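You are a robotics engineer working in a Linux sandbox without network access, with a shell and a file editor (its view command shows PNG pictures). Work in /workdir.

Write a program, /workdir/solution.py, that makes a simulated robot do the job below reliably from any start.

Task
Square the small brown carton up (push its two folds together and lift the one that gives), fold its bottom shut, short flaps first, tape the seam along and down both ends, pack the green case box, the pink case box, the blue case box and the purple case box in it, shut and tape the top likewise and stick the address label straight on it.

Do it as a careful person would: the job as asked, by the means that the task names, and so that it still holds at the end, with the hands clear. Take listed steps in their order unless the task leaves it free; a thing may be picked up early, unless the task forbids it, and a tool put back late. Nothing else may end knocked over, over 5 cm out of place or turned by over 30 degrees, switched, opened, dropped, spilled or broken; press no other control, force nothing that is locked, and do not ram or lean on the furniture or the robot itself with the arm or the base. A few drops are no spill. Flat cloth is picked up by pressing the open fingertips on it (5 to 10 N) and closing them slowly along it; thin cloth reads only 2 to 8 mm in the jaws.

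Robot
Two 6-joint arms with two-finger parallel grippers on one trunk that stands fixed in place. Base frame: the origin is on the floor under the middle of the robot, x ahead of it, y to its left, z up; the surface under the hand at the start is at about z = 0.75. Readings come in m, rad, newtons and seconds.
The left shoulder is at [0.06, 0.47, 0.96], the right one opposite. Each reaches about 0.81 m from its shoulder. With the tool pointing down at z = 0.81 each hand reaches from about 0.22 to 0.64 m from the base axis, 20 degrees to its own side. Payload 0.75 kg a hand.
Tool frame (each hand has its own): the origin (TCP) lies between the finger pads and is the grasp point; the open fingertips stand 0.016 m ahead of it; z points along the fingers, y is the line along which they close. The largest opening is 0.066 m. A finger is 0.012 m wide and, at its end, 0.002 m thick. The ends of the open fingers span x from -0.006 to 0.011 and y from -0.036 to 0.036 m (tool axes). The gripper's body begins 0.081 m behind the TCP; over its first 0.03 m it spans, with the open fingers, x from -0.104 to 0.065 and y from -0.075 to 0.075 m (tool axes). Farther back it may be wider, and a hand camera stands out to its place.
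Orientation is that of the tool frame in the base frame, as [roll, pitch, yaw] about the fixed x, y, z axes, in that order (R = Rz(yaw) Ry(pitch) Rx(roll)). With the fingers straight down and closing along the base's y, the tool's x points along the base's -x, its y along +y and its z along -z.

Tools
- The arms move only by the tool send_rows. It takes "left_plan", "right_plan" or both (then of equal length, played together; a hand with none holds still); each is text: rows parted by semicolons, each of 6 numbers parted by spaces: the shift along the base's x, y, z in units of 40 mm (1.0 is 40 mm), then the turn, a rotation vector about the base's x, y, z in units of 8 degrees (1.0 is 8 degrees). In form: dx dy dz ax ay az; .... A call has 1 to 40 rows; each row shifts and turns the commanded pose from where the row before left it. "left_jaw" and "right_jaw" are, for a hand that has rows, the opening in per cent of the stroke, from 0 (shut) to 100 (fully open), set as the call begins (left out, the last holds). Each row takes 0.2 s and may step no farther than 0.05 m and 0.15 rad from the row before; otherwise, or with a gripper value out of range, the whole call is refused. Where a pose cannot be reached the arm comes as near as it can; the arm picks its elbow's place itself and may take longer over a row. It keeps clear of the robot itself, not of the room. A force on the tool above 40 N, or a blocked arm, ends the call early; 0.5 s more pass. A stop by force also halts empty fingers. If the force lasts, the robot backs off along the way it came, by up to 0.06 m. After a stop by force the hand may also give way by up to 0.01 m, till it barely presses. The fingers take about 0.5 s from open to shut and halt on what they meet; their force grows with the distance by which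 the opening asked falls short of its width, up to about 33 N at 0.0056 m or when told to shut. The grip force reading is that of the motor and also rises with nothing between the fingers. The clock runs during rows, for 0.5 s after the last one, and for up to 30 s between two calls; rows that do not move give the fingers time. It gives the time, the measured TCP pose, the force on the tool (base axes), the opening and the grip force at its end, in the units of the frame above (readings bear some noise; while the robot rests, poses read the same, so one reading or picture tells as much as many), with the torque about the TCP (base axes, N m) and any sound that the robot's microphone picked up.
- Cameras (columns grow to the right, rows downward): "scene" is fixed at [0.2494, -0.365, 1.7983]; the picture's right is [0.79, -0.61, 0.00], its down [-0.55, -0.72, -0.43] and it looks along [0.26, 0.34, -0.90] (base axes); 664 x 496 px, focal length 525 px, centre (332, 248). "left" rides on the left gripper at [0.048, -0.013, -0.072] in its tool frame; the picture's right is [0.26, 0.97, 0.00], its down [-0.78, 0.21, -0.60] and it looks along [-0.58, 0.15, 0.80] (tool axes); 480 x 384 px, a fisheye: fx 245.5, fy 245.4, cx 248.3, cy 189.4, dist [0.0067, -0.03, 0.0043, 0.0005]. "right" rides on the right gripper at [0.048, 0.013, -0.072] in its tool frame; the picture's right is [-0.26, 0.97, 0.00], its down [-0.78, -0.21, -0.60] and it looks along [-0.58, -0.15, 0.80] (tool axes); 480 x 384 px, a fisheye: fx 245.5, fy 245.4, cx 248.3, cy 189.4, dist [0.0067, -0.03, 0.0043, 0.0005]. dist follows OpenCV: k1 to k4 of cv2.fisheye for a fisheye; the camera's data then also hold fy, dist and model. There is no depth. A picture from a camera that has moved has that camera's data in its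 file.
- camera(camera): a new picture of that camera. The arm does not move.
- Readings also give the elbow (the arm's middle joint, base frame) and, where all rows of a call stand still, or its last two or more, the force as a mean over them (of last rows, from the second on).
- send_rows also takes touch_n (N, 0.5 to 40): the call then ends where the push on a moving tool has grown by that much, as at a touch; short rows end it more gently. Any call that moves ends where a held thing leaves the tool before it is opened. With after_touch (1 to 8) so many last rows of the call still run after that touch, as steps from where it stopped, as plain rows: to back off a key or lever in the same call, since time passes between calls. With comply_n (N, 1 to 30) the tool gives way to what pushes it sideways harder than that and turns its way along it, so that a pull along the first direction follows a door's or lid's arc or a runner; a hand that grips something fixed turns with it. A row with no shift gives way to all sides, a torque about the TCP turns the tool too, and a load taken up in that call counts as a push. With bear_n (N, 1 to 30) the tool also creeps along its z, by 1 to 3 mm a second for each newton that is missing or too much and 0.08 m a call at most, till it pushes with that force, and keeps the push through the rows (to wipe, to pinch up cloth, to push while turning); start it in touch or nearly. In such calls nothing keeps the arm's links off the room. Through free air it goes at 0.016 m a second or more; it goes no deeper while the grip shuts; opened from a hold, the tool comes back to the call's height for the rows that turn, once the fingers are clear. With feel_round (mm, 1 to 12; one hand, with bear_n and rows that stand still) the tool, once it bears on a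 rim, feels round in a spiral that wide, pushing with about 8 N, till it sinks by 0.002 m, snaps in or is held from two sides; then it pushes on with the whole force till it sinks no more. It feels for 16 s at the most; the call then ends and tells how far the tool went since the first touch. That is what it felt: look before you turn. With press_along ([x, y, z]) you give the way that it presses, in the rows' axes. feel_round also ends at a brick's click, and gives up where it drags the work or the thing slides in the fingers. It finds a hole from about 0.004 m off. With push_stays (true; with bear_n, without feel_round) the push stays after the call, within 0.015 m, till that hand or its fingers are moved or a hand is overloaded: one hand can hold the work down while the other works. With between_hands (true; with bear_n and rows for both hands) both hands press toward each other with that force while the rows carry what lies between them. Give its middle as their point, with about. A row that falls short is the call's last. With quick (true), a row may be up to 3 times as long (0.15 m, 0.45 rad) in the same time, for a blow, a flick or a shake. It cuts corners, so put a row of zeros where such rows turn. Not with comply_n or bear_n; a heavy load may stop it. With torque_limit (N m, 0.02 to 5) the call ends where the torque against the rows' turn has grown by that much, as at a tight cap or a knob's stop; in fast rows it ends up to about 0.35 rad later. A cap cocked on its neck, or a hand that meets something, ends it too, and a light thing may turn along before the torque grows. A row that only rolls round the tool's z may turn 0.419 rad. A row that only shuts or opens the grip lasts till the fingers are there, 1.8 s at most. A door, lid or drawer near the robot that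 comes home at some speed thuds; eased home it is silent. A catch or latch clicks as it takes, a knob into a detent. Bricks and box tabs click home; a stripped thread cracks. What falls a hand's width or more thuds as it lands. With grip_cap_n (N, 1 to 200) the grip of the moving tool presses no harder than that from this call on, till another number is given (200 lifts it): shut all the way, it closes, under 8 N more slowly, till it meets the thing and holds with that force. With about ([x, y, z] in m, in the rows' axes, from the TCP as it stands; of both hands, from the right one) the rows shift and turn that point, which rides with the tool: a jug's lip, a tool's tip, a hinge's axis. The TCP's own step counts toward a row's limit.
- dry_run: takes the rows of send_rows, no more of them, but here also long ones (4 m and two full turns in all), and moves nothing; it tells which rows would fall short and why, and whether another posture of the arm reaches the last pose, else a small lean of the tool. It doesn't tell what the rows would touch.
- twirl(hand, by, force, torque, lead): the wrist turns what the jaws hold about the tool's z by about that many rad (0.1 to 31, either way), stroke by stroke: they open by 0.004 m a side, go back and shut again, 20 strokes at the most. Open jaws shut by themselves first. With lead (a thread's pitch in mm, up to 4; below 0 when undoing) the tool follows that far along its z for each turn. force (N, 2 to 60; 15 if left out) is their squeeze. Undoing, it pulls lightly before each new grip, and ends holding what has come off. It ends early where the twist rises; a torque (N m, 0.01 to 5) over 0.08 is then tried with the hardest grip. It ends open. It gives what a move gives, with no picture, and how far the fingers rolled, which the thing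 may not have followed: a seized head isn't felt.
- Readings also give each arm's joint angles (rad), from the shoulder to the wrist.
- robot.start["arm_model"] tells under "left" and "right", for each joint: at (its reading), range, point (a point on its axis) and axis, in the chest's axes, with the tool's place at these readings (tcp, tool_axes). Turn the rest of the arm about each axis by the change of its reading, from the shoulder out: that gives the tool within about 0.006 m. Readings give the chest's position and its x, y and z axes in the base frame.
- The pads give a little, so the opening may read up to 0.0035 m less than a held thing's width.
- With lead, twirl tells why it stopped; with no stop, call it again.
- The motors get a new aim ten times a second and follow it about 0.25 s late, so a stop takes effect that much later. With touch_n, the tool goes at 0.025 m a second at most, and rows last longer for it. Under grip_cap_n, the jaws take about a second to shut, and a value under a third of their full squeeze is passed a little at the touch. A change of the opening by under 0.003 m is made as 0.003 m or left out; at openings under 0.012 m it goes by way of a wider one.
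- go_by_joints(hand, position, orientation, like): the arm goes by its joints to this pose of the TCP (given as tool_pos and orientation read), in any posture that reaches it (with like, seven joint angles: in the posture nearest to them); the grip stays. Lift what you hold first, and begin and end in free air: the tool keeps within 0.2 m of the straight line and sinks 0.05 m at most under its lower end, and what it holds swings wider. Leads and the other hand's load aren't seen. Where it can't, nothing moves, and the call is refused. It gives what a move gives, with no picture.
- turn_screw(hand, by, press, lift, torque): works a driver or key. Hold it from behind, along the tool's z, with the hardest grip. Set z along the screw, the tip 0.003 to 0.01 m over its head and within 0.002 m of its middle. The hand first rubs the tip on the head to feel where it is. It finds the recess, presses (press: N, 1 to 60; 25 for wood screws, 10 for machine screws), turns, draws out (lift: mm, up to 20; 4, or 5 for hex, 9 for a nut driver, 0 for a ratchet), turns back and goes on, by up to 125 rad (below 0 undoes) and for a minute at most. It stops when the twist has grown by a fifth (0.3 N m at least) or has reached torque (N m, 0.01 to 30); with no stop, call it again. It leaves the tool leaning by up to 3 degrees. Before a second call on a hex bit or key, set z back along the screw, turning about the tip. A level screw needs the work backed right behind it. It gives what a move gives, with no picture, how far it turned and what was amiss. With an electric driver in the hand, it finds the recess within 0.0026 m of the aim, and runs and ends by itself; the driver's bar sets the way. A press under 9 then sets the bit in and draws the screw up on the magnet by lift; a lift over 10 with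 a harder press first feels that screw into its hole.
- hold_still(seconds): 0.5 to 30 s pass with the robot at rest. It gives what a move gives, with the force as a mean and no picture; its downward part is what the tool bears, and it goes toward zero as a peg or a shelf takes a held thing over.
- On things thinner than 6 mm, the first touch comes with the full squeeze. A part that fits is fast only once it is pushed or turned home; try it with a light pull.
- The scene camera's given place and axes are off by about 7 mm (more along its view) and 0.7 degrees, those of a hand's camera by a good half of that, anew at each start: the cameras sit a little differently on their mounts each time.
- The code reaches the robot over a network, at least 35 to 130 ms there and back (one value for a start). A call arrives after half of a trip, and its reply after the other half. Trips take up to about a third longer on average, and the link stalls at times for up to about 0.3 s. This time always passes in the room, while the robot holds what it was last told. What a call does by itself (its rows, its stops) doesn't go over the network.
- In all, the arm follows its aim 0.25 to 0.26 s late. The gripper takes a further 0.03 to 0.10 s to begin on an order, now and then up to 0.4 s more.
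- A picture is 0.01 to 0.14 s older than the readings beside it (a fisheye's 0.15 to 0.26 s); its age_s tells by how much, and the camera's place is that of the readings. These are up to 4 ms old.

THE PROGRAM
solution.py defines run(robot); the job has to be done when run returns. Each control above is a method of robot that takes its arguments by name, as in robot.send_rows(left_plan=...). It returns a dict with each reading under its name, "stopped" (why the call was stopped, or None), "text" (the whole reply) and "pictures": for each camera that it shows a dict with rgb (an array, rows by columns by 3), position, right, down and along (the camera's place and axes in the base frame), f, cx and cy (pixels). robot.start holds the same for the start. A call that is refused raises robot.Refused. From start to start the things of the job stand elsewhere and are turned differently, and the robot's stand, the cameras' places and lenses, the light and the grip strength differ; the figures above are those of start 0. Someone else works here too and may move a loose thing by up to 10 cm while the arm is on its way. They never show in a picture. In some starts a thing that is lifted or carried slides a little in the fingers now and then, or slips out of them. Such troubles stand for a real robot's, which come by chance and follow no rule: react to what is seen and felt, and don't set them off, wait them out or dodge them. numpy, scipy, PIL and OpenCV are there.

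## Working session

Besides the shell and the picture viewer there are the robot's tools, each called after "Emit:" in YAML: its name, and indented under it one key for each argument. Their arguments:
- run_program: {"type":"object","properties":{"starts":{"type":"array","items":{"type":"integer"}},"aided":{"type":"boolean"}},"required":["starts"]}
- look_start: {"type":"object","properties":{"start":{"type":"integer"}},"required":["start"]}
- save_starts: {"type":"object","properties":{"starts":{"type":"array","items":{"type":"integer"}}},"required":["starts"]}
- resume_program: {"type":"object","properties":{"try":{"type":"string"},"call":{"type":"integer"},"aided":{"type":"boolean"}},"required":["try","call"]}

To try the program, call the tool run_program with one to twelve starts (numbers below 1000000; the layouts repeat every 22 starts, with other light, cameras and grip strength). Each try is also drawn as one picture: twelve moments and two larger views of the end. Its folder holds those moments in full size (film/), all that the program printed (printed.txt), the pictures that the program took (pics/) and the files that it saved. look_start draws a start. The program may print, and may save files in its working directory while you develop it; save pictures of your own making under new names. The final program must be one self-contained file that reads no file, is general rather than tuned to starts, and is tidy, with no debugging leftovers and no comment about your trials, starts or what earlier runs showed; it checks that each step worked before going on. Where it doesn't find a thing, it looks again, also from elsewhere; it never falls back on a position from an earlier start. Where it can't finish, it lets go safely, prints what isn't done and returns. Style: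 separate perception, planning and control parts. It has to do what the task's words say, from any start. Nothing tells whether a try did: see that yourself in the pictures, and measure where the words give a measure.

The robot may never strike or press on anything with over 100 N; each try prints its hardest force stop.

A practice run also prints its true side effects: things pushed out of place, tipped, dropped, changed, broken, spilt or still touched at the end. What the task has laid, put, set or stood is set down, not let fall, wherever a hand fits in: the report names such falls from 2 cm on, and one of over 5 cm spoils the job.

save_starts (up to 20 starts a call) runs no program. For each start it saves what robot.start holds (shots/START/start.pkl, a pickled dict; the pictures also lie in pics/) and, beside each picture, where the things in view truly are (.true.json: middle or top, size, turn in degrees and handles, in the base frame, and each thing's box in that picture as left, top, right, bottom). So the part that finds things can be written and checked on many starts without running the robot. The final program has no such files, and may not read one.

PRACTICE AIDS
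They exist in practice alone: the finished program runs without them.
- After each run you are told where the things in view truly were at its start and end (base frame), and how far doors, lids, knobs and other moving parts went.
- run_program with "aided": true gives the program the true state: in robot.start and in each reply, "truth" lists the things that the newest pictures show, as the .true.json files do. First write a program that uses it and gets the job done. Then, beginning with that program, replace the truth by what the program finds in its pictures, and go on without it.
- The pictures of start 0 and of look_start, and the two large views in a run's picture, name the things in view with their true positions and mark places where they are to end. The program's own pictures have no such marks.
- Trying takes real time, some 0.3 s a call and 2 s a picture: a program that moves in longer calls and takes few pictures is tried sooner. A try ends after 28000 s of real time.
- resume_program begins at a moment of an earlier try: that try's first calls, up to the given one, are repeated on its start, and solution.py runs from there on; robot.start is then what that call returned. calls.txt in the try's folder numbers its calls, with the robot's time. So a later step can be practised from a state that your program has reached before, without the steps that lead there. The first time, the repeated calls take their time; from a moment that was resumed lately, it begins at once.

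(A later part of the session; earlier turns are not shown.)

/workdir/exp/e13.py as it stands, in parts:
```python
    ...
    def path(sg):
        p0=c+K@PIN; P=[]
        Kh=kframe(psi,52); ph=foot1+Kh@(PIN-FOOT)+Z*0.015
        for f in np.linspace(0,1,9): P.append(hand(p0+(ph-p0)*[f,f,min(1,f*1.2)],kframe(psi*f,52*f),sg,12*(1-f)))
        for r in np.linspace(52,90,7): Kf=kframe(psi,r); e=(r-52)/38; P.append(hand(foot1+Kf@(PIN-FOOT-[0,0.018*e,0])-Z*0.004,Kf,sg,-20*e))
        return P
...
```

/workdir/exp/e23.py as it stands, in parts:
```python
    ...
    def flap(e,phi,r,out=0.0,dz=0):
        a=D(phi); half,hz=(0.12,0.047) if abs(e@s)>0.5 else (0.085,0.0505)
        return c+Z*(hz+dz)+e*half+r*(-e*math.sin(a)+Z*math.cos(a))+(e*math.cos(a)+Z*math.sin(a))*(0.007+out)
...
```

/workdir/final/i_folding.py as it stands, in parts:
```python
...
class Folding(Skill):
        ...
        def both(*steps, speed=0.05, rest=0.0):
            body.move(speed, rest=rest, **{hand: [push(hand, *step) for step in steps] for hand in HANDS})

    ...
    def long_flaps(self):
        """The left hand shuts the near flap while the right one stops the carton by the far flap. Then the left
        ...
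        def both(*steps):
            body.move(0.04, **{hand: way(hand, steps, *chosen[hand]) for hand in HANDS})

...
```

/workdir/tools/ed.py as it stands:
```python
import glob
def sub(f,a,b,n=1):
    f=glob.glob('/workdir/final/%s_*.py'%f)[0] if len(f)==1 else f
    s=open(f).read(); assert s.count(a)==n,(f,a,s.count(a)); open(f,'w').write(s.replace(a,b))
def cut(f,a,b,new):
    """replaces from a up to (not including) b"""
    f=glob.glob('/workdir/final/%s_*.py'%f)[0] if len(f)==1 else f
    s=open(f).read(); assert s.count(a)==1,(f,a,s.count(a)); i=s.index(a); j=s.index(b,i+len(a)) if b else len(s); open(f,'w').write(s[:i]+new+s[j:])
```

View /workdir/view/a.png

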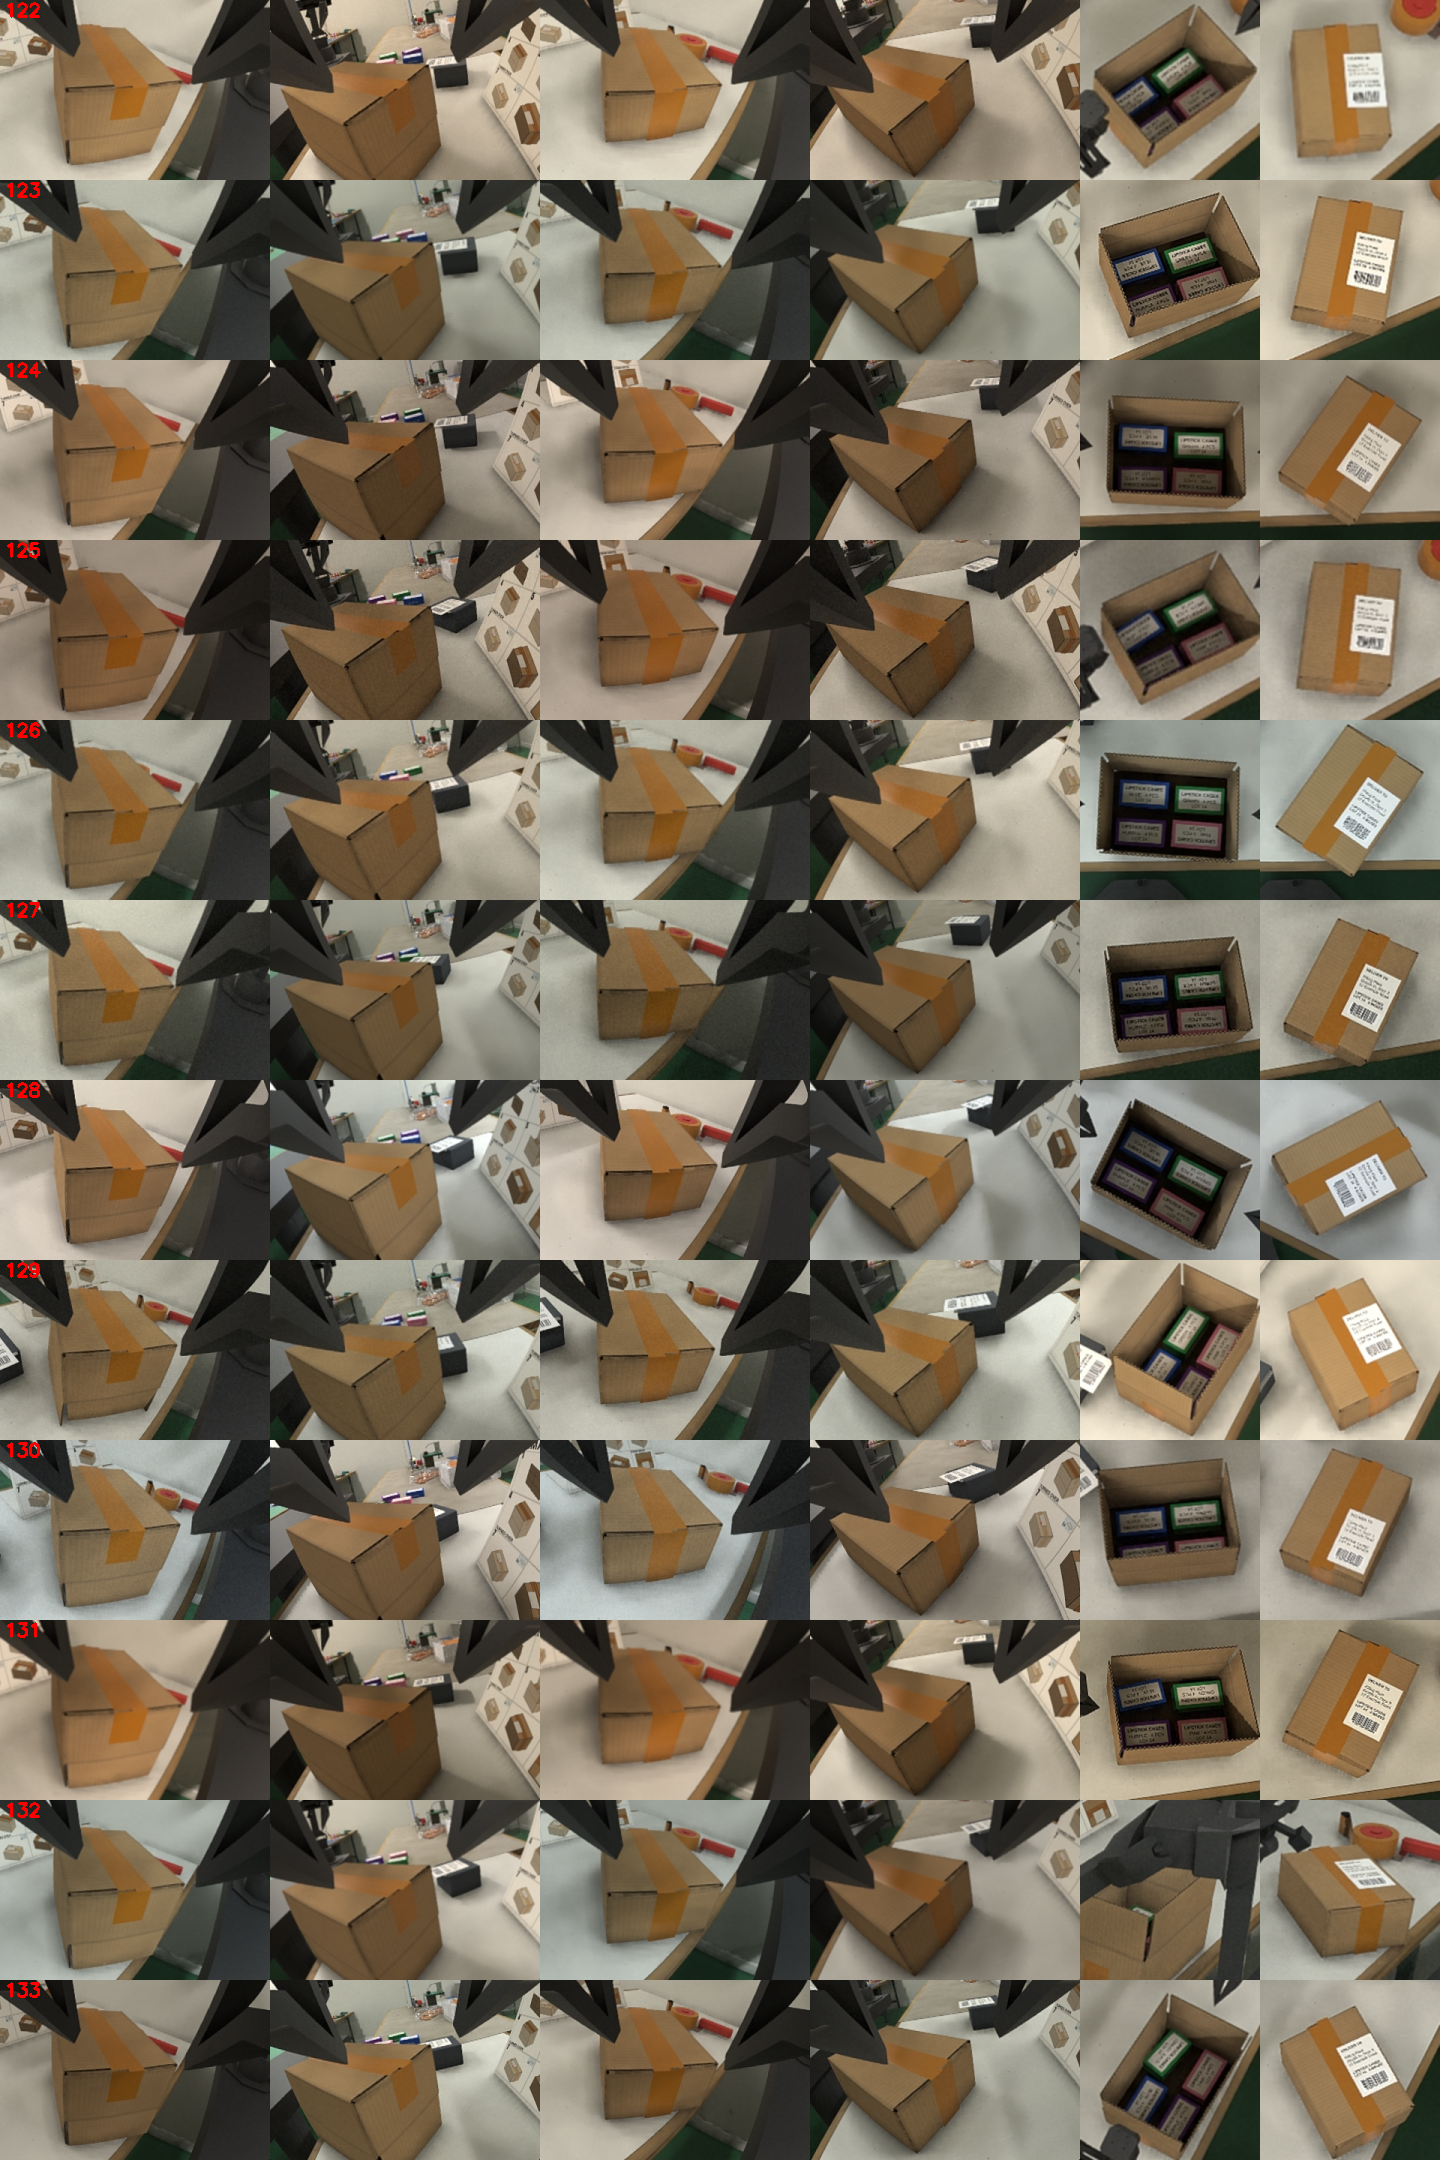

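```bash
cd /workdir && grep -n "18" final/i_folding.py | head -20 && ls final && cat build.py
```

```text
117:        both((0, 0, 0.018, 0, 0))
119:        both((0, 0, 0, 0, 0), *[(angle, 2, 0, angle / 20, 1.5) for angle in range(50, 91, 10)], (90, 2, 0, 18, 1.5))
120:        both(*[(90, angle, 0, 18, 5.5) for angle in range(10, 91, 10)], (90, 90, 0, 8, 8))
a_geometry.py
b_vision.py
c_things.py
d_planning.py
e_control.py
f_looking.py
g_boxes.py
h_erecting.py
i_folding.py
j_taping.py
k_label.py
y_job.py
#!/usr/bin/env python3
"""build.py [final] | [from=RUNNO:step] [until=step] [trace=a,b] [truths=1] [looks=1] [extra=file]"""
import sys,glob,pickle,re
src=''.join(open(f).read() for f in sorted(glob.glob('/workdir/final/[a-y]_*.py')))
if sys.argv[1:]!=['final']:
    D=dict(a.split('=') for a in sys.argv[1:])
    for k in D:
        if D[k].isdigit(): D[k]=int(D[k])
    if 'trace' in D: D['trace']=D['trace'].split(',')
    if 'from' in D:
        no,step=D.pop('from').split(':'); d=glob.glob('/workdir/runs/%s*'%(no if '_' in no else no.zfill(3)))
        d=[x for x in d if x.endswith(no)] if '_' in no else d; assert len(d)==1,d
        D['resume']=d[0]+'/ck_%s.pkl'%step
        print('resume',d[0].split('/')[-1],re.search(r'== %s #(\d+)'%step,open((glob.glob(d[0]+'/log.txt')+[d[0]+'/printed.txt'])[0]).read()).group(1))
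    src+='\nDEV=%r\n'%D+open('/workdir/tools/dev.py').read()
    if 'extra' in D: src+=open(D['extra']).read()
open('/workdir/solution.py','w').write(src)
```

```bash
cd /workdir && cat final/i_folding.py
```

```text
# ======================================================================================
# The steps: folding the flaps
# ======================================================================================

END_FLAP = {'left': LEFT, 'right': RIGHT}
FOLDED_DOUBT = carton_doubt(place=0.008, yaw=3, shear=2, upper=2)
SET_SHARE = 0.6
SETTING_TIME = 12


class Folding(Skill):
    """Creased card springs back, and the light carton slides from any push that nothing balances. So the flaps
    are bent in pairs or with the carton pressed down, and held until the creases have set."""

    def _inspect(self, expected, **more):
        """Takes the hands off and measures how the carton has come out."""
        self.world.expect('carton', expected.numbers, FOLDED_DOUBT)
        self.scout.park(*HANDS)
        views = self.scout.examine(FOLDED_DOUBT + carton_doubt(**more))
        self.scout.rule_out_mishap(self.carton, views)

    def short_flaps(self, deepest):
        """Bends both short flaps far in at once, so that they come to rest nearly level."""
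        body = self.body
        self.scout.examine(STANDING_DOUBT / 2)

        def push(hand, angle, gap=0.0, force=3.5):
            tip, normal = self.carton.on_flap(END_FLAP[hand], angle, 0.062, 0.0035 + gap)
            way = -level(self.carton.out[END_FLAP[hand]])
            axes = pointing(way, np.interp(angle, (0, 90, 140), (40, 48, 61)))
            return (*with_tip(tip, axes), -normal * force * (gap == 0))

        def both(*steps, speed=0.05, rest=0.0):
            body.move(speed, rest=rest, **{hand: [push(hand, *step) for step in steps] for hand in HANDS})

        first = self.carton.upper[[LEFT, RIGHT]].min()
        for hand in HANDS:
            body.approach(hand, lambda: [push(hand, first, 0.022), push(hand, deepest)], [(0,)], 0, without=['carton'])
        self.confirm()
        both((first, 0.012))
        body.settle(*HANDS)
        if first < 30:
            both((first, 0, 0), (15,), (30,), (45,), (60,), (45, 0, 1), (28, 0, 0), (45,))
        both(*[(angle,) for angle in np.linspace(max(first, 60), deepest, 6)], rest=0.4)
        body.wait(SETTING_TIME)
        both((deepest - 15, 0, 2), (100, 0, 1), (80, 0, 0), (60, 0.02), (40, 0.04))
        self._inspect(self.carton.but(short=SET_SHARE * deepest, shear=0), short=6)
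        if self.carton.upper[[LEFT, RIGHT]].min() < SET_SHARE * deepest - 14:
            raise Trouble('the short flaps did not stay down')

    def _fork(self, inset, height, roll, opening=WIDE, force=0.0):
        """The left hand astride the near flap's end: one fingertip is over the short flap, the other outside."""
        carton = self.carton
        tip = carton.at(HALF_LENGTH - inset, HALF_WIDTH - 0.042 - roll * 4e-5, LONG_RIM + height)
        return (*with_tip(tip, pointing(-carton.along, 30, -roll), opening / 2 + 0.001), -Z * force)

    def _thumb(self, height, force=0.0, inset=0.028):
        """The right fingertips over the short flap at their end."""
        carton = self.carton
        tip = carton.at(inset - HALF_LENGTH, -0.025, LONG_RIM + height)
        return (*with_tip(tip, pointing(carton.along, 34)), -Z * force)

    def bend_near_flap(self):
        """Both hands press the short flaps down while the left one rolls the near flap in over them."""
        body, fork, thumb = self.body, self._fork, self._thumb
        rolls = (35, 48, 60, 75, 90, 102)
        body.approach('right', lambda: [thumb(0.05), thumb(-0.008)], [(0,)], 0, without=['carton'])
        passed = [fork(-0.02, 0.06, 15), *[fork(0.028, 0, roll) for roll in (25, *rolls)], fork(-0.045, 0.02, 75)]
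        body.approach('left', lambda: passed, [(0,)], WIDE, without=['carton'])
        self.confirm()
        body.move(left=[fork(-0.01, 0.05, 15), fork(0.022, 0.035, 15)], right=[thumb(0.04), thumb(0.035)])
        body.settle(*HANDS)
        body.move(0.04, left=[fork(0.028, 0.006, 20), fork(0.028, -0.004, 25, force=15)],
                  right=[thumb(0.006), thumb(-0.007, 12)])
        body.move(0.05, 20, left=[fork(0.028, -0.004, roll, force=15) for roll in rolls])
        for opening in (0.057, 0.048, 0.040):
            body.move(jaws={'left': opening}, left=fork(0.028, -0.004, rolls[-1], opening, 15), grip=200, rest=0.4)
        body.wait(8)
        body.move(right=thumb(-0.007, 16), left=fork(0.028, -0.002, 98, 0.040, 2))
        body.move(jaws={'left': WIDE}, left=fork(0.028, 0.005, 90), rest=0.4)
        body.move(left=[fork(0, 0.008, 82), fork(-0.045, 0.02, 75)])
        body.move(0.04, right=[thumb(-0.002), thumb(0.03, 0, 0.01), thumb(0.05, 0, -0.03)])
        self._inspect(self.carton.but(upper=[87, 39, 87, self.carton.upper[FAR]]), upper=[0, 6, 0, 0])
        if self.carton.upper[NEAR] < 26:
            raise Trouble('the near flap did not bend')

    def long_flaps(self):
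        """The left hand shuts the near flap while the right one stops the carton by the far flap. Then the left
        hand presses the carton down while the right one shuts the far flap."""
        body, before, flaps = self.body, self.carton, {'left': NEAR, 'right': FAR}

        def way(hand, steps, yaw, pitch, roll):
            """Each step: the angles of the near and the far flap, the gap to them, and the pushes on them."""
            poses, carton = [], self.carton
            for near, far, gap, *forces in steps:
                angle, force = (near, forces[0]) if hand == 'left' else (far, forces[1])
                tip, normal = carton.on_flap(flaps[hand], max(angle, carton.upper[flaps[hand]]), 0.06, 0.002 + gap)
                axes = pointing(rz(yaw) @ carton.along * -SIDE[hand], pitch, roll)
                balance = carton.near * forces[1] * cos(far) * (hand == 'left' and near == 90)
                poses.append((*with_tip(tip + carton.along * 0.006 * SIDE[hand], axes), -normal * force - balance))
            return poses

        def both(*steps):
            body.move(0.04, **{hand: way(hand, steps, *chosen[hand]) for hand in HANDS})

        options = {'left': [(0, yaw, pitch, roll) for yaw in (30, 45) for pitch in (42, 50) for roll in (70, -70)],
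                   'right': [(0, 20, 42, 0), (0.3, 20, 46, 0), (1.5, 10, 50, 50), (2.5, 0, 50, 50)]}
        stages = ((0, 0, 0.03), (0, 0, 0), (90, 0, 0), (90, 25, 0), (90, 50, 0), (90, 90, 0), (50, 50, 0.02))
        passed = [(*stage, 0, 0) for stage in stages]
        shapes = [before.but(long=np.maximum(step[:2], before.upper[[NEAR, FAR]])).shape for step in passed]
        chosen = {}
        for hand in HANDS:
            make = functools.partial(way, hand, passed)
            fit = clear_options(hand, make, options[hand], shapes, 0, 0.006, 0.06)
            chosen[hand] = body.approach(hand, make, fit, 0, without=['carton'])
        self.confirm()
        both((0, 0, 0.018, 0, 0))
        body.settle(*HANDS)
        both((0, 0, 0, 0, 0), *[(angle, 2, 0, angle / 20, 1.5) for angle in range(50, 91, 10)], (90, 2, 0, 18, 1.5))
        both(*[(90, angle, 0, 18, 5.5) for angle in range(10, 91, 10)], (90, 90, 0, 8, 8))
        body.wait(SETTING_TIME)
        both(*[(angle, angle, gap, force, force)
               for angle, gap, force in ((90, 0, 5), (78, 0, 3), (66, 0, 1.5), (54, 0.002, 0), (48, 0.025, 0))])
        self._inspect(self.carton.but(short=88, long=SET_SHARE * 90), long=3)
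        if self.carton.upper[[NEAR, FAR]].min() < 44:
            raise Trouble('the long flaps did not stay down')
```

```bash
cd /workdir && grep -n "lower" final/*.py | head -40; cat final/y_job.py
```

```text
final/c_things.py:10:                  'short': [6, 8], 'long': [7, 9], 'lower': [10, 11, 12, 13]}
final/c_things.py:21:    """The carton, from x, y, lift, yaw, roll, shear and the angles of its four upper and four lower flaps.
final/c_things.py:30:        self.upper, self.lower = self.numbers[6:10], self.numbers[10:]
final/c_things.py:39:        for way, angles in ((1, self.upper), (-1, self.lower)):
final/c_things.py:71:        return self.but(roll=0, shear=-self.shear, upper=self.lower[[0, 3, 2, 1]], lower=self.upper[[0, 3, 2, 1]])
final/c_things.py:80:            if shut.upper.min() > 85 and shut.lower.max() < 20:
final/g_boxes.py:326:        """The grips by which the left hand can lower a box into that corner."""
final/g_boxes.py:348:        lowering = functools.partial(self._into_slot, slot, width, arm.load.pose)
final/g_boxes.py:349:        (half,), q, _ = choose(room, lowering, HALF_TURNS, arm.goal, -0.003, 0.008)
final/g_boxes.py:355:            self._lower_inside(poses)
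final/g_boxes.py:364:    def _lower_inside(self, poses):
final/g_boxes.py:383:        if not lost or carton.roll or carton.lower.min() < 45:
final/h_erecting.py:15:TUBE_DOUBT = carton_doubt(place=0.012, yaw=4, shear=6, upper=2, lower=2)
final/h_erecting.py:16:STANDING_DOUBT = carton_doubt(place=0.012, yaw=4, shear=3, upper=2, lower=2)
final/h_erecting.py:134:        """Pinches the topmost bottom flap, lifts the carton by it and swings it upright about its far lower edge."""
final/h_erecting.py:218:        to_open_end = 0.022 * (1 if carton.upper.sum() < carton.lower.sum() else -1)
final/h_erecting.py:225:        corner = carton.at(0, 0, 0.025 * (carton.lower.min() > 45)) + np.array([END, HALF_WIDTH + CARD]) @ normals
final/h_erecting.py:236:        loose = max(now.upper.max(), now.lower.max()) < 45
final/j_taping.py:191:            lower = self._roll(down(-0.040, 0, push), down(-0.050, 0, push))
final/j_taping.py:192:            if 'rip' not in lower:
final/j_taping.py:193:                lower += self._roll(down(-0.057, 0, push))
final/j_taping.py:194:            heard += upper + lower + self._roll(down(-0.050, 0.012, 0))
final/j_taping.py:195:            if 'rip' in lower or upper.count('rip') > 1:
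final/k_label.py:22:    """The tool's pose at which a label that was pinched so hangs straight ahead, with neither side lower."""
final/y_job.py:53:        end = 'top' if carton.lower.min() > 45 else 'bottom'

# ======================================================================================
# The job
# ======================================================================================

MOST_TRIES = 10
# How far the short flaps are bent in; at the top the boxes are under them.
SHORT_BEND = {'bottom': 137, 'top': 124}


class Job:
    """Chooses each step from how things stand, so that a step that went wrong is simply chosen again."""

    def __init__(self, robot):
        self.world = World()
        self.body = Body(robot, self.world)
        self.scout = Scout(self.body)
        self.boxes, self.erecting, self.folding, self.taping, self.labelling = [
            kind(self.body, self.scout) for kind in (Boxes, Erecting, Folding, Taping, Labelling)]
        self.tries, self.upset = collections.Counter(), False

    def _opening(self, carton):
        if carton.shear > -9:
            return 'stand', self.erecting.stand_up
        if near := self.boxes.in_way(0.56):
            return 'clear ' + near[0], lambda: self.boxes.clear_away(near)
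        if carton.is_flat and self.tries['flat'] < 4 and self.erecting.better_place():
            return 'flat', self.erecting.place_flat
        if far := self.boxes.in_way():
            return 'clear ' + far[0], lambda: self.boxes.clear_away(far)
        return 'square', self.erecting.square

    def _at(self, station, name, step):
        """The step, unless the carton has first to be brought to the station."""
        if self.erecting.stands_at(station):
            return name, step
        return 'slide to ' + name, lambda: self.erecting.slide(station)

    def _closing(self, carton, end):
        if carton.upper[[LEFT, RIGHT]].min() < 60:
            return self._at(FOLDING_STATION, end + ' short', lambda: self.folding.short_flaps(SHORT_BEND[end]))
        if carton.upper[NEAR] < 26:
            return self._at(FOLDING_STATION, end + ' fork', self.folding.bend_near_flap)
        if carton.upper[[NEAR, FAR]].min() < 44:
            return self._at(FOLDING_STATION, end + ' long', self.folding.long_flaps)
        return self._at(TAPING_STATION, end + ' tape', lambda: self.taping.tape(end))

    def _on_carton(self):
        """The next step for the carton, or None."""
        carton, sealed = Carton(self.world['carton']), self.taping.sealed
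        if carton.roll:
            return ('flip', self.erecting.turn_over) if sealed else self._opening(carton)
        end = 'top' if carton.lower.min() > 45 else 'bottom'
        if astray := self.boxes.in_way():
            return 'clear ' + astray[0], lambda: self.boxes.clear_away(astray)
        for colour in COLOURS:
            if end == 'top' and colour not in self.boxes.packed:
                return self._at(PACKING_STATION, colour, lambda: self.boxes.pack(colour))
        if end not in self.taping.taped:
            return self._closing(carton, end)
        if end not in sealed:
            return end + ' inspect', lambda: self.taping.inspect(end)
        if end == 'bottom':
            return self._at(PACKING_STATION, 'flip', self.erecting.turn_over)
        if self.body.arms['left'].load is not None:
            return 'label', self.labelling.stick
        if not self.labelling.laid:
            return self._at(TAPING_STATION, 'peel', self.labelling.take)
        return ('label inspect', self.labelling.inspect) if self.labelling.skew is None else None

    def next_step(self):
        """The name and the action of what is to be done now, or None when nothing is left."""
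        if self.upset:
            return 'recover', self.recover
        if not self.scout.surveyed:
            return 'survey', self.scout.survey
        step = self._on_carton()
        needs_gun = step is not None and step[0] in ('bottom tape', 'top tape')
        if self.body.arms['right'].load is not None:
            return step if needs_gun and not self.taping.loose else ('gun back', self.taping.put_gun)
        return ('gun', self.taping.take_gun) if needs_gun or 'gun' in self.world.fallen else step

    def _hands_off(self):
        for hand in HANDS:
            self.boxes.back_off(hand)

    def recover(self):
        """Takes the hands off what they touch, and finds out how things stand."""
        self._hands_off()
        self.boxes.set_down_held()
        if self.scout.surveyed:
            self.scout.take_stock()
            self.boxes.look_inside()
            for name in sorted(self.scout.lying - set(self.world.things)):
                self.scout.search(name)
        self.upset, self.tries['recover'] = False, 0

    def attempt(self, name, step):
        self.tries[name] += 1
        try:
            step()
        except (Trouble, self.body.robot.Refused, ArithmeticError, LookupError, ValueError) as trouble:
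            print(f'Trouble at "{name}": {trouble}')
            self.upset = True

    def undone(self):
        skew = self.labelling.skew
        done = {'squaring the carton': 'carton' in self.world and Carton(self.world['carton']).shear > -9,
                **{f'shutting and taping the {end}': end in self.taping.sealed for end in ('bottom', 'top')},
                **{f'packing the {colour} box': colour in self.boxes.packed for colour in COLOURS},
                'putting the tape gun back': 'gun' in self.scout.lying - self.world.fallen,
                'sticking the label on straight': skew is not None and abs(skew) < MOST_SKEW}
        return [what for what, is_done in done.items() if not is_done]

    def leave(self):
        """Puts down whatever is still held, and takes the hands out of the way."""
        if self.upset:
            self.attempt('hands off', self._hands_off)
        self.attempt('box down', self.boxes.set_down_held)
        for arm in self.body.arms.values():
            if arm.load is not None and arm.load.name not in COLOURS:
                self.attempt('put back', self.taping.put_gun if arm.load.name == 'gun' else self.labelling.put_back)
            self.attempt('park', functools.partial(self.scout.park, arm.hand))

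    def work(self):
        while (step := self.next_step()) and self.tries[step[0]] < MOST_TRIES:
            self.attempt(*step)
        self.leave()
        print('Not done: ' + ', '.join(self.undone()) if self.undone() else 'The job is done.')


def run(robot):
    Job(robot).work()
```

```bash
cd /workdir && python3 - <<'E'
import sys
sys.path.insert(0,'tools')
from ed import *
sub('i',"""        both((0, 0, 0, 0, 0), *[(angle, 2, 0, angle / 20, 1.5) for angle in range(50, 91, 10)], (90, 2, 0, 18, 1.5))
        both(*[(90, angle, 0, 18, 5.5) for angle in range(10, 91, 10)], (90, 90, 0, 8, 8))
""","""        both((0, 0, 0, 0, 0), *[(angle, 2, 0, angle / 20, 1.5) for angle in range(50, 91, 10)], (90, 2, 0, hold, 1.5))
        both(*[(90, angle, 0, hold, 5.5) for angle in range(10, 91, 10)], (90, 90, 0, 8, 8))
""")
sub('i',"""    def long_flaps(self):
        \"\"\"The left hand shuts the near flap while the right one stops the carton by the far flap. Then the left
        hand presses the carton down while the right one shuts the far flap.\"\"\"
""","""    def long_flaps(self, hold):
        \"\"\"The left hand shuts the near flap while the right one stops the carton by the far flap. Then the left
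        hand holds the carton down with the given force while the right one shuts the far flap.\"\"\"
""")
sub('y',"end + ' long', self.folding.long_flaps)","end + ' long', lambda: self.folding.long_flaps(HOLD_DOWN[end]))")
sub('y',"""SHORT_BEND = {'bottom': 137, 'top': 124}
""","""SHORT_BEND = {'bottom': 137, 'top': 124}
# The force that keeps the carton from sliding while its far flap is shut; packed, its own weight helps.
HOLD_DOWN = {'bottom': 18, 'top': 14}
""")
E
grep -n "long_flaps" -r final tools | head; python3 tools/mock2.py 0-21 2>&1 | tail -25; python3 tools/wrap.py
```

```text
final/y_job.py:47:            return self._at(FOLDING_STATION, end + ' long', lambda: self.folding.long_flaps(HOLD_DOWN[end]))
final/i_folding.py:87:    def long_flaps(self, hold):
tools/margin.py:26:    f={'short':lambda:job.folding.short_flaps(124 if top else 137),'fork':job.folding.bend_near_flap,'long':job.folding.long_flaps,'tape':tape,'pack':pack,
120 120 120 126 85 126 84 84 118 92 118 121 84 126 119 126 85 126 92 135 130 128  1 (48s)  pack:1930 l reach 14.1; take:2702 l feeder -1.8; take:2706 l feeder -19.8
17 (49s)  pick:1800 r reach 13.7
```

```bash
cd /workdir && ./build.py final && wc solution.py && awk 'length>120' solution.py | wc -l && python3 -m pyflakes solution.py 2>&1 | head; sed -n 1,420p solution.py
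```

```text
  2932  17737 149515 solution.py
0
python3.13: No module named pyflakes
"""Squares up a flat carton, tapes its bottom, packs four boxes, tapes its top and labels it.

Parts: geometry and the arm's model; perception (edge models fitted to pictures);
planning (hand poses and free ways); control (moves, presses); the steps of the job.
Lengths are in metres, angles in degrees unless they are joint angles or rotation vectors.
"""
import collections
import contextlib
import copy
import functools
import heapq
import itertools
import math
import re

import cv2
import numpy as np
from scipy.linalg import block_diag
from scipy.spatial.distance import cdist
from scipy.spatial.transform import Rotation

# ======================================================================================
# Geometry
# ======================================================================================

X, Y, Z = np.eye(3)
TABLE = 0.75
HANDS = ('left', 'right')
SIDE = {'left': 1, 'right': -1}
OTHER = {'left': 'right', 'right': 'left'}


class Trouble(Exception):
    """A step could not be done."""


def sin(a):
    return math.sin(math.radians(a))


def cos(a):
    return math.cos(math.radians(a))


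def norm(v):
    return float(np.linalg.norm(v))


def unit(v):
    return np.asarray(v, float) / norm(v)


def level(v):
    return unit([v[0], v[1], 0.0])


def heading(v):
    return math.degrees(math.atan2(v[1], v[0]))


def wrap(a, period=360.0):
    return (a + period / 2) % period - period / 2


def rx(a):
    return np.array([[1, 0, 0], [0, cos(a), -sin(a)], [0, sin(a), cos(a)]])


def ry(a):
    return np.array([[cos(a), 0, sin(a)], [0, 1, 0], [-sin(a), 0, cos(a)]])


def rz(a):
    return np.array([[cos(a), -sin(a), 0], [sin(a), cos(a), 0], [0, 0, 1]])


def turn(vector):
    return cv2.Rodrigues(np.asarray(vector, float))[0]


def rotvec(R):
    return Rotation.from_matrix(R).as_rotvec()


def frame(z, y):
    """Axes with the given z, and y as near to the given one as can be."""
    z = unit(z)
    y = unit(y - z * np.dot(y, z))
    return np.column_stack([np.cross(y, z), y, z])


def shifted(pose, by):
    return (pose[0] + by, *pose[1:])


def compose(outer, inner):
    return outer[0] + outer[1] @ inner[0], outer[1] @ inner[1]


def inverse(pose):
    return -pose[1].T @ pose[0], pose[1].T


# ---- The arms: six joints each, the last three meeting in the wrist ---------------------

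UPPER_ARM = np.array([0.06, 0.0, 0.30])
FOREARM = 0.30
WRIST_TO_TCP = 0.20
LINK_TO_TOOL = np.array([[0, 0, 1], [0, 1, 0], [-1, 0, 0.0]])
JOINT_MIN = np.array([-3.054, -1.815, 0.035, -3.054, -1.832, -3.054])
JOINT_MAX = np.array([3.054, 1.221, 3.106, 3.054, 2.199, 3.054])


def shoulder(hand):
    return np.array([0.06, 0.47 * SIDE[hand], 0.96])


def chain(hand, q):
    """The tool's pose, and a point on each joint's axis with that axis."""
    way = -SIDE[hand]
    a = np.degrees(q)
    R1 = rz(way * a[0])
    elbow = shoulder(hand) + R1 @ ry(a[1]) @ UPPER_ARM
    R3 = R1 @ ry(a[1] + a[2] - 90)
    wrist = elbow + R3[:, 0] * FOREARM
    R4 = R3 @ rx(way * a[3])
    R6 = R4 @ ry(a[4]) @ rx(way * a[5])
    points = np.array([shoulder(hand), shoulder(hand), elbow, wrist, wrist, wrist])
    axes = np.array([way * Z, R1[:, 1], R1[:, 1], way * R3[:, 0], R4[:, 1], way * R6[:, 0]])
    return (wrist + R6[:, 0] * WRIST_TO_TCP, R6 @ LINK_TO_TOOL), points, axes


def fk(hand, q):
    return chain(hand, q)[0]


def stretch(hand, pose):
    """How far the wrist is from the shoulder."""
    return norm(pose[0] - WRIST_TO_TCP * pose[1][:, 2] - shoulder(hand))


def ik(hand, pose):
    """All joint angles within range that give the pose, elbow up."""
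    p, R = pose
    way = -SIDE[hand]
    w = p - WRIST_TO_TCP * R[:, 2] - shoulder(hand)
    out, far, upper = math.hypot(w[0], w[1]), norm(w), norm(UPPER_ARM)
    if not 0.05 < far < upper + FOREARM:
        return []
    rise = math.atan2(w[2], out) + math.acos((upper ** 2 + far ** 2 - FOREARM ** 2) / (2 * upper * far))
    q2 = math.pi / 2 - rise - math.atan2(UPPER_ARM[0], UPPER_ARM[2])
    dip = math.atan2(upper * math.sin(rise) - w[2], out - upper * math.cos(rise))
    M = (rz(heading(w)) @ ry(math.degrees(dip))).T @ R @ LINK_TO_TOOL.T
    found = []
    for g in (1, -1):
        q = np.array([way * math.radians(heading(w)), q2, dip + math.pi / 2 - q2,
                      way * math.atan2(g * M[1, 0], -g * M[2, 0]),
                      g * math.acos(np.clip(M[0, 0], -1, 1)),
                      way * math.atan2(g * M[0, 1], g * M[0, 2])])
        if (q >= JOINT_MIN).all() and (q <= JOINT_MAX).all():
            found.append(q)
    return found


# ======================================================================================
# Perception: pictures, and edge models fitted to them
# ======================================================================================

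# Hues as (log red/green, log blue/green) under white light.
HUES = {'card': (0.20, -0.275), 'tape': (0.40, -0.80), 'red': (0.95, -0.06), 'green': (-0.65, -0.39),
        'pink': (0.37, 0.21), 'blue': (-0.36, 0.64), 'purple': (0.40, 0.73)}


def ramp(x, low, high):
    return np.clip((x - low) / (high - low), 0, 1)


class View:
    """A picture with its lens and the camera's pose; `fix` (a turn and a shift) corrects that pose."""

    def __init__(self, picture, pose, white=None):
        self.rgb = np.asarray(picture['rgb'])
        self.given, self.fix = pose, np.zeros(6)
        self.focal = np.array([picture['f'], picture.get('fy', picture['f'])])
        self.middle = np.array([picture['cx'], picture['cy']]) - 0.5
        self.lens = np.array(picture['dist'], float) if picture.get('model') == 'fisheye' else None
        self.colour = cv2.GaussianBlur(self.rgb.astype(np.float32), (0, 0), 0.7) + 4
        self.white, bright = self._white(white)
        self.hue = np.log(self.colour[..., ::2] / self.colour[..., 1:2]) - self.white
        self.light = self.colour.mean(2) / bright
        self.maps = {}

    def _white(self, white):
        """The hue of white (found among the lightest pixels unless it is given), and its brightness."""
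        c = self.colour[::4, ::4].reshape(-1, 3)
        c = c[c.max(1) < 257]
        hue, dimmest = np.log(c[:, ::2] / c[:, 1:2]), c.min(1)
        if white is None:
            white = np.median(hue[dimmest >= np.percentile(dimmest, 94)], 0)
        grey = (np.linalg.norm(hue - white, axis=1) < 0.1) & (dimmest > 0.5 * np.percentile(dimmest, 97))
        return white, np.percentile(c[grey].mean(1), 75) if grey.sum() > 50 else 190.0

    def like(self, stuff):
        """For each pixel, from 0 to 1, how much it looks like that stuff."""
        if stuff not in self.maps:
            grey = 1 - ramp(np.linalg.norm(self.hue, axis=2), 0.16, 0.28)
            if stuff == 'dark':
                m = np.maximum(grey * (1 - ramp(self.light, 0.38, 0.50)), 1 - ramp(self.light, 0.10, 0.16))
            elif stuff == 'slate':
                m = grey * (1 - ramp(self.light, 0.55, 0.72))
            elif stuff == 'warm':
                m = self.hue @ [1, -1] > 0.2
            elif stuff == 'white':
                m = grey * ramp(self.light, 0.60, 0.85)
            else:
                size = norm(HUES[stuff])
                a, b = unit(HUES[stuff])
                along = self.hue[..., 0] * a + self.hue[..., 1] * b
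                across = np.abs(self.hue[..., 0] * b - self.hue[..., 1] * a) / np.maximum(along, 0.1)
                least = 0.62 if stuff == 'tape' else 0.45
                m = (ramp(along / size, least, least + 0.25) * (1 - ramp(across, 0.26, 0.42))
                     * ramp(self.light, 0.10, 0.18))
            self.maps[stuff] = m.astype(np.float32)
        return self.maps[stuff]

    def discount(self, mask):
        """Takes those pixels as telling nothing about card."""
        self.maps.update(card=self.like('card') * (1 - mask) + mask / 2, dark=np.maximum(self.like('dark'), mask))

    def pose(self, fix=None):
        fix = self.fix if fix is None else fix
        return self.given[0] + fix[3:], turn(fix[:3]) @ self.given[1]

    def _bend(self, angle):
        k, a2 = self.lens, angle * angle
        return 1 + a2 * (k[0] + a2 * (k[1] + a2 * (k[2] + a2 * k[3])))

    def project(self, points, fix=None):
        place, axes = self.pose(fix)
        P = (np.asarray(points, float) - place) @ axes
        if self.lens is None:
            return P[..., :2] / np.maximum(P[..., 2:], 1e-6) * self.focal + self.middle
        r = np.maximum(np.hypot(P[..., 0], P[..., 1]), 1e-9)
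        angle = np.minimum(np.arctan2(r, P[..., 2]), 1.7)
        return P[..., :2] * (angle * self._bend(angle) / r)[..., None] * self.focal + self.middle

    def rays(self, pixels, fix=None):
        m = (np.asarray(pixels, float) - self.middle) / self.focal
        r = np.maximum(np.hypot(m[..., 0], m[..., 1]), 1e-9)
        angle = np.arctan(r) if self.lens is None else r
        if self.lens is not None:
            for _ in range(8):
                angle = np.minimum(r / self._bend(angle), 1.7)
        d = np.concatenate([m * (np.sin(angle) / r)[..., None], np.cos(angle)[..., None]], -1)
        return d @ self.pose(fix)[1].T

    def on_level(self, pixels, height):
        place, d = self.pose()[0], self.rays(pixels)
        return place + d * ((height - place[2]) / np.minimum(d[..., 2], -1e-3))[..., None]

    def shows(self, pixels, margin=4):
        rows, columns = self.light.shape
        inside = ((pixels > margin) & (pixels < [columns - 1 - margin, rows - 1 - margin])).all(-1)
        if self.lens is None:
            return inside
        return inside & (np.linalg.norm(pixels - self.middle, axis=-1) < 0.98 * self.focal[0])

    @staticmethod
    def read(image, pixels):
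        """The image's values at the pixels, between them where need be."""
        flat = np.asarray(pixels, np.float32).reshape(-1, 2)
        grid = np.resize(flat, (len(flat) // 1024 + 1, 1024, 2))
        values = cv2.remap(image, grid, None, cv2.INTER_LINEAR).reshape((-1,) + image.shape[2:])
        return values[:len(flat)].reshape(np.shape(pixels)[:-1] + image.shape[2:])


class Shape:
    """Flat panels, each a corner and two sides at right angles, with its stuff and thickness."""

    def __init__(self, panels, stuff, thick):
        self.panels, self.stuff, self.thick = np.asarray(panels, float), list(stuff), np.asarray(thick, float)
        normals = np.cross(self.panels[:, 1], self.panels[:, 2])
        self.normals = normals / np.linalg.norm(normals, axis=1, keepdims=True)

    @classmethod
    def joined(cls, shapes):
        return cls(np.concatenate([s.panels for s in shapes]), sum((s.stuff for s in shapes), []),
                   np.concatenate([s.thick for s in shapes]))

    @classmethod
    def block(cls, middle, size, stuff='', axes=np.eye(3)):
        sides = axes.T * np.array(size)[:, None]
        corner = np.array(middle) - sides.sum(0) / 2
        return cls([(corner + sides[k] * end, sides[k - 1], sides[k - 2]) for k in range(3) for end in (0, 1)],
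                   [stuff] * 6, [0] * 6)

    @classmethod
    def drum(cls, middle, radius, height, stuff, sides=14):
        """A cylinder about z, as a prism whose ends are each a fan of strips."""
        panels, half, radius = [], math.pi / sides * radius, radius * 0.993
        for k in range(sides):
            out, round_ = rz(360 * k / sides)[:, :2].T
            corner = np.array(middle) + out * radius - round_ * half - Z * height / 2
            panels.append((corner, 2 * half * round_, height * Z))
            if k < sides / 2:
                panels += [(corner + end * height * Z, 2 * half * round_, -2 * radius * out) for end in (0, 1)]
        return cls(panels, [stuff] * len(panels), [0] * len(panels))

    def placed(self, place, axes):
        panels = self.panels @ axes.T
        panels[:, 0] += place
        return Shape(panels, self.stuff, self.thick)

    def points(self, panel, where):
        p = self.panels[panel]
        return p[:, 0] + p[:, 1] * where[:, :1] + p[:, 2] * where[:, 1:]

    def cast(self, origin, rays):
        """For each ray the distance to the first panel that it meets, and which that is (-1: none)."""
        corner = self.panels[:, 0] - origin
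        slope = rays @ self.normals.T
        far = (corner * self.normals).sum(1) / np.where(np.abs(slope) < 1e-9, 1e-9, slope)
        hit = far > 0
        for side in (self.panels[:, 1], self.panels[:, 2]):
            share = (far * (rays @ side.T) - (corner * side).sum(1)) / (side * side).sum(1)
            hit &= (share >= 0) & (share <= 1)
        far = np.where(hit, far, np.inf)
        return far.min(1), np.where(hit.any(1), far.argmin(1), -1)

    def distance(self, points):
        """How far each point is from the nearest panel."""
        corner, square = self.panels[:, 0], 0.0
        for side in (self.panels[:, 1], self.panels[:, 2]):
            length = np.linalg.norm(side, axis=1)
            along = (points @ side.T - (corner * side).sum(1)) / length
            square = square + (along - np.clip(along, 0, length)) ** 2
        square = square + (points @ self.normals.T - (corner * self.normals).sum(1)) ** 2
        return (np.sqrt(square) - self.thick / 2).min(-1)

    def rims(self, spacing):
        """Points along the panels' edges: panel, place on it, and the edge's direction there."""
        lengths = np.linalg.norm(self.panels[:, 1:], axis=2).ravel()
        counts = np.maximum(1, np.round(lengths / spacing)).astype(int)
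        side = np.repeat(np.arange(len(counts)), counts)
        share = (np.arange(len(side)) - np.repeat(np.cumsum(counts) - counts, counts) + 0.5) / counts[side]
        side, share, end = np.tile(side, 2), np.tile(share, 2), np.repeat([0.0, 1.0], len(side))
        where = np.where(side[:, None] % 2, np.column_stack([end, share]), np.column_stack([share, end]))
        return side // 2, where, self.panels[side // 2, 1 + side % 2] / lengths[side, None]


class Edges:
    """The edges of a shape that a view should show, with the stuff on either side of them."""

    def __init__(self, view, shape, fix, spacing=0.008):
        place = view.pose(fix)[0]
        panel, where, along = shape.rims(spacing)
        points = shape.points(panel, where)
        far = np.linalg.norm(points - place, axis=1)
        keep = np.flatnonzero(view.shows(view.project(points, fix)))
        keep = keep[shape.cast(place, (points[keep] - place) / far[keep, None])[0] > far[keep] - 0.002]
        keep = keep[np.unique(np.round(points[keep] * 2000), axis=0, return_index=True)[1]]
        panel, where, points = panel[keep], where[keep], points[keep]
        pixels = view.project(points, fix)
        tangent = view.project(points + 0.001 * along[keep], fix) - pixels
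        across = tangent[:, ::-1] * [1, -1] / np.maximum(np.linalg.norm(tangent, axis=1, keepdims=True), 1e-9)
        rays = [view.rays(pixels + s * across, fix) for s in (-0.7, 0.7)]
        (far_a, a), (far_b, b) = [shape.cast(place, r) for r in rays]
        stuff = np.array(shape.stuff + [''])
        bent = np.abs((shape.normals[a] * shape.normals[b]).sum(1)) < 0.85
        apart = np.abs(np.minimum(far_a, 9) - np.minimum(far_b, 9)) > 0.015
        differ = stuff[a] != stuff[b]
        broad = [stuff[shape.cast(place, view.rays(pixels + s * across, fix))[1]] == stuff[side]
                 for s, side in ((-3, a), (3, b))]
        keep = (differ | ((a != b) & (bent | apart))) & broad[0] & broad[1]
        outward = (rays[1] - rays[0]) * ((b < 0) * 1.0 - (a < 0))[:, None]
        lift = np.sign((outward * shape.normals[panel]).sum(1)) * shape.thick[panel] / 2
        self.view, self.panel, self.where, self.across = view, panel[keep], where[keep], across[keep]
        self.lift, self.sides, self.outline = lift[keep], (stuff[a][keep], stuff[b][keep]), differ[keep]

    def points(self, shape, first=0, chosen=slice(None)):
        """The edge points on that shape, whose panels are counted from `first` on."""
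        panel = self.panel[chosen] - first
        return shape.points(panel, self.where[chosen]) + shape.normals[panel] * self.lift[chosen, None]

    def search(self, pixels, reach):
        """Across each edge: how far off the picture's edge is, how clear it is, and whether an arm hides it."""
        view, steps = self.view, np.arange(-reach - 3, reach + 4)
        spots = pixels[:, None] + steps[None, :, None] * self.across[:, None]
        colour = np.log(view.read(view.colour, spots) + 10)
        change = np.linalg.norm(colour[:, 4:-2] - colour[:, 2:-4], axis=2)
        before, after = slice(1, -5), slice(5, -1)
        agrees = np.zeros(change.shape)
        for stuff in (set(self.sides[0]) | set(self.sides[1])) - {''}:
            like = view.read(view.like(stuff), spots)
            a, b = (self.sides[0] == stuff)[:, None], (self.sides[1] == stuff)[:, None]
            step = (like[:, before] - like[:, after]) * (a * 1.0 - b)
            agrees = np.maximum(agrees, np.where(a & b, like[:, before] * like[:, after], step))
        dark = view.read(view.like('dark'), spots)
        a, b = [~np.isin(side, ('dark', 'slate'))[:, None] for side in self.sides]
        hidden = np.maximum(dark[:, before] * a, dark[:, after] * b)
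        score = agrees * (1 - hidden) * change / (change + 0.15) * np.exp(-0.4 * (steps[3:-3] / reach) ** 2)
        row, best = np.arange(len(score)), score.argmax(1)
        for _ in range(3):
            best = np.clip(best, 1, score.shape[1] - 2)
            left, peak, right = [change[row, best + k] for k in (-1, 0, 1)]
            off = best - reach + np.clip(0.5 * (right - left) / np.maximum(2 * peak - left - right, 1e-6), -0.6, 0.6)
            best = best + np.argmax([left, peak, right], 0) - 1
        return off, ramp(score.max(1), 0.12, 0.35), hidden[:, reach] > 0.5


class Fit:
    """The numbers of some models and a view's fix, fitted to the edges in that view.

    `models` maps names to (build, numbers, indices of the free numbers). The unknowns are the fix and then each
    model's free numbers; `mean` and `covariance` tell what is known of them before, and `state` starts there."""

    def __init__(self, view, models, mean, covariance, reaches, start=None):
        self.view, self.models, self.mean, self.prior = view, models, mean, np.linalg.inv(covariance)
        self.state, self.nudge = (mean if start is None else start).copy(), 0.02 * np.sqrt(np.diag(covariance))
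        ends = 6 + np.cumsum([len(free) for _, _, free in models.values()])
```

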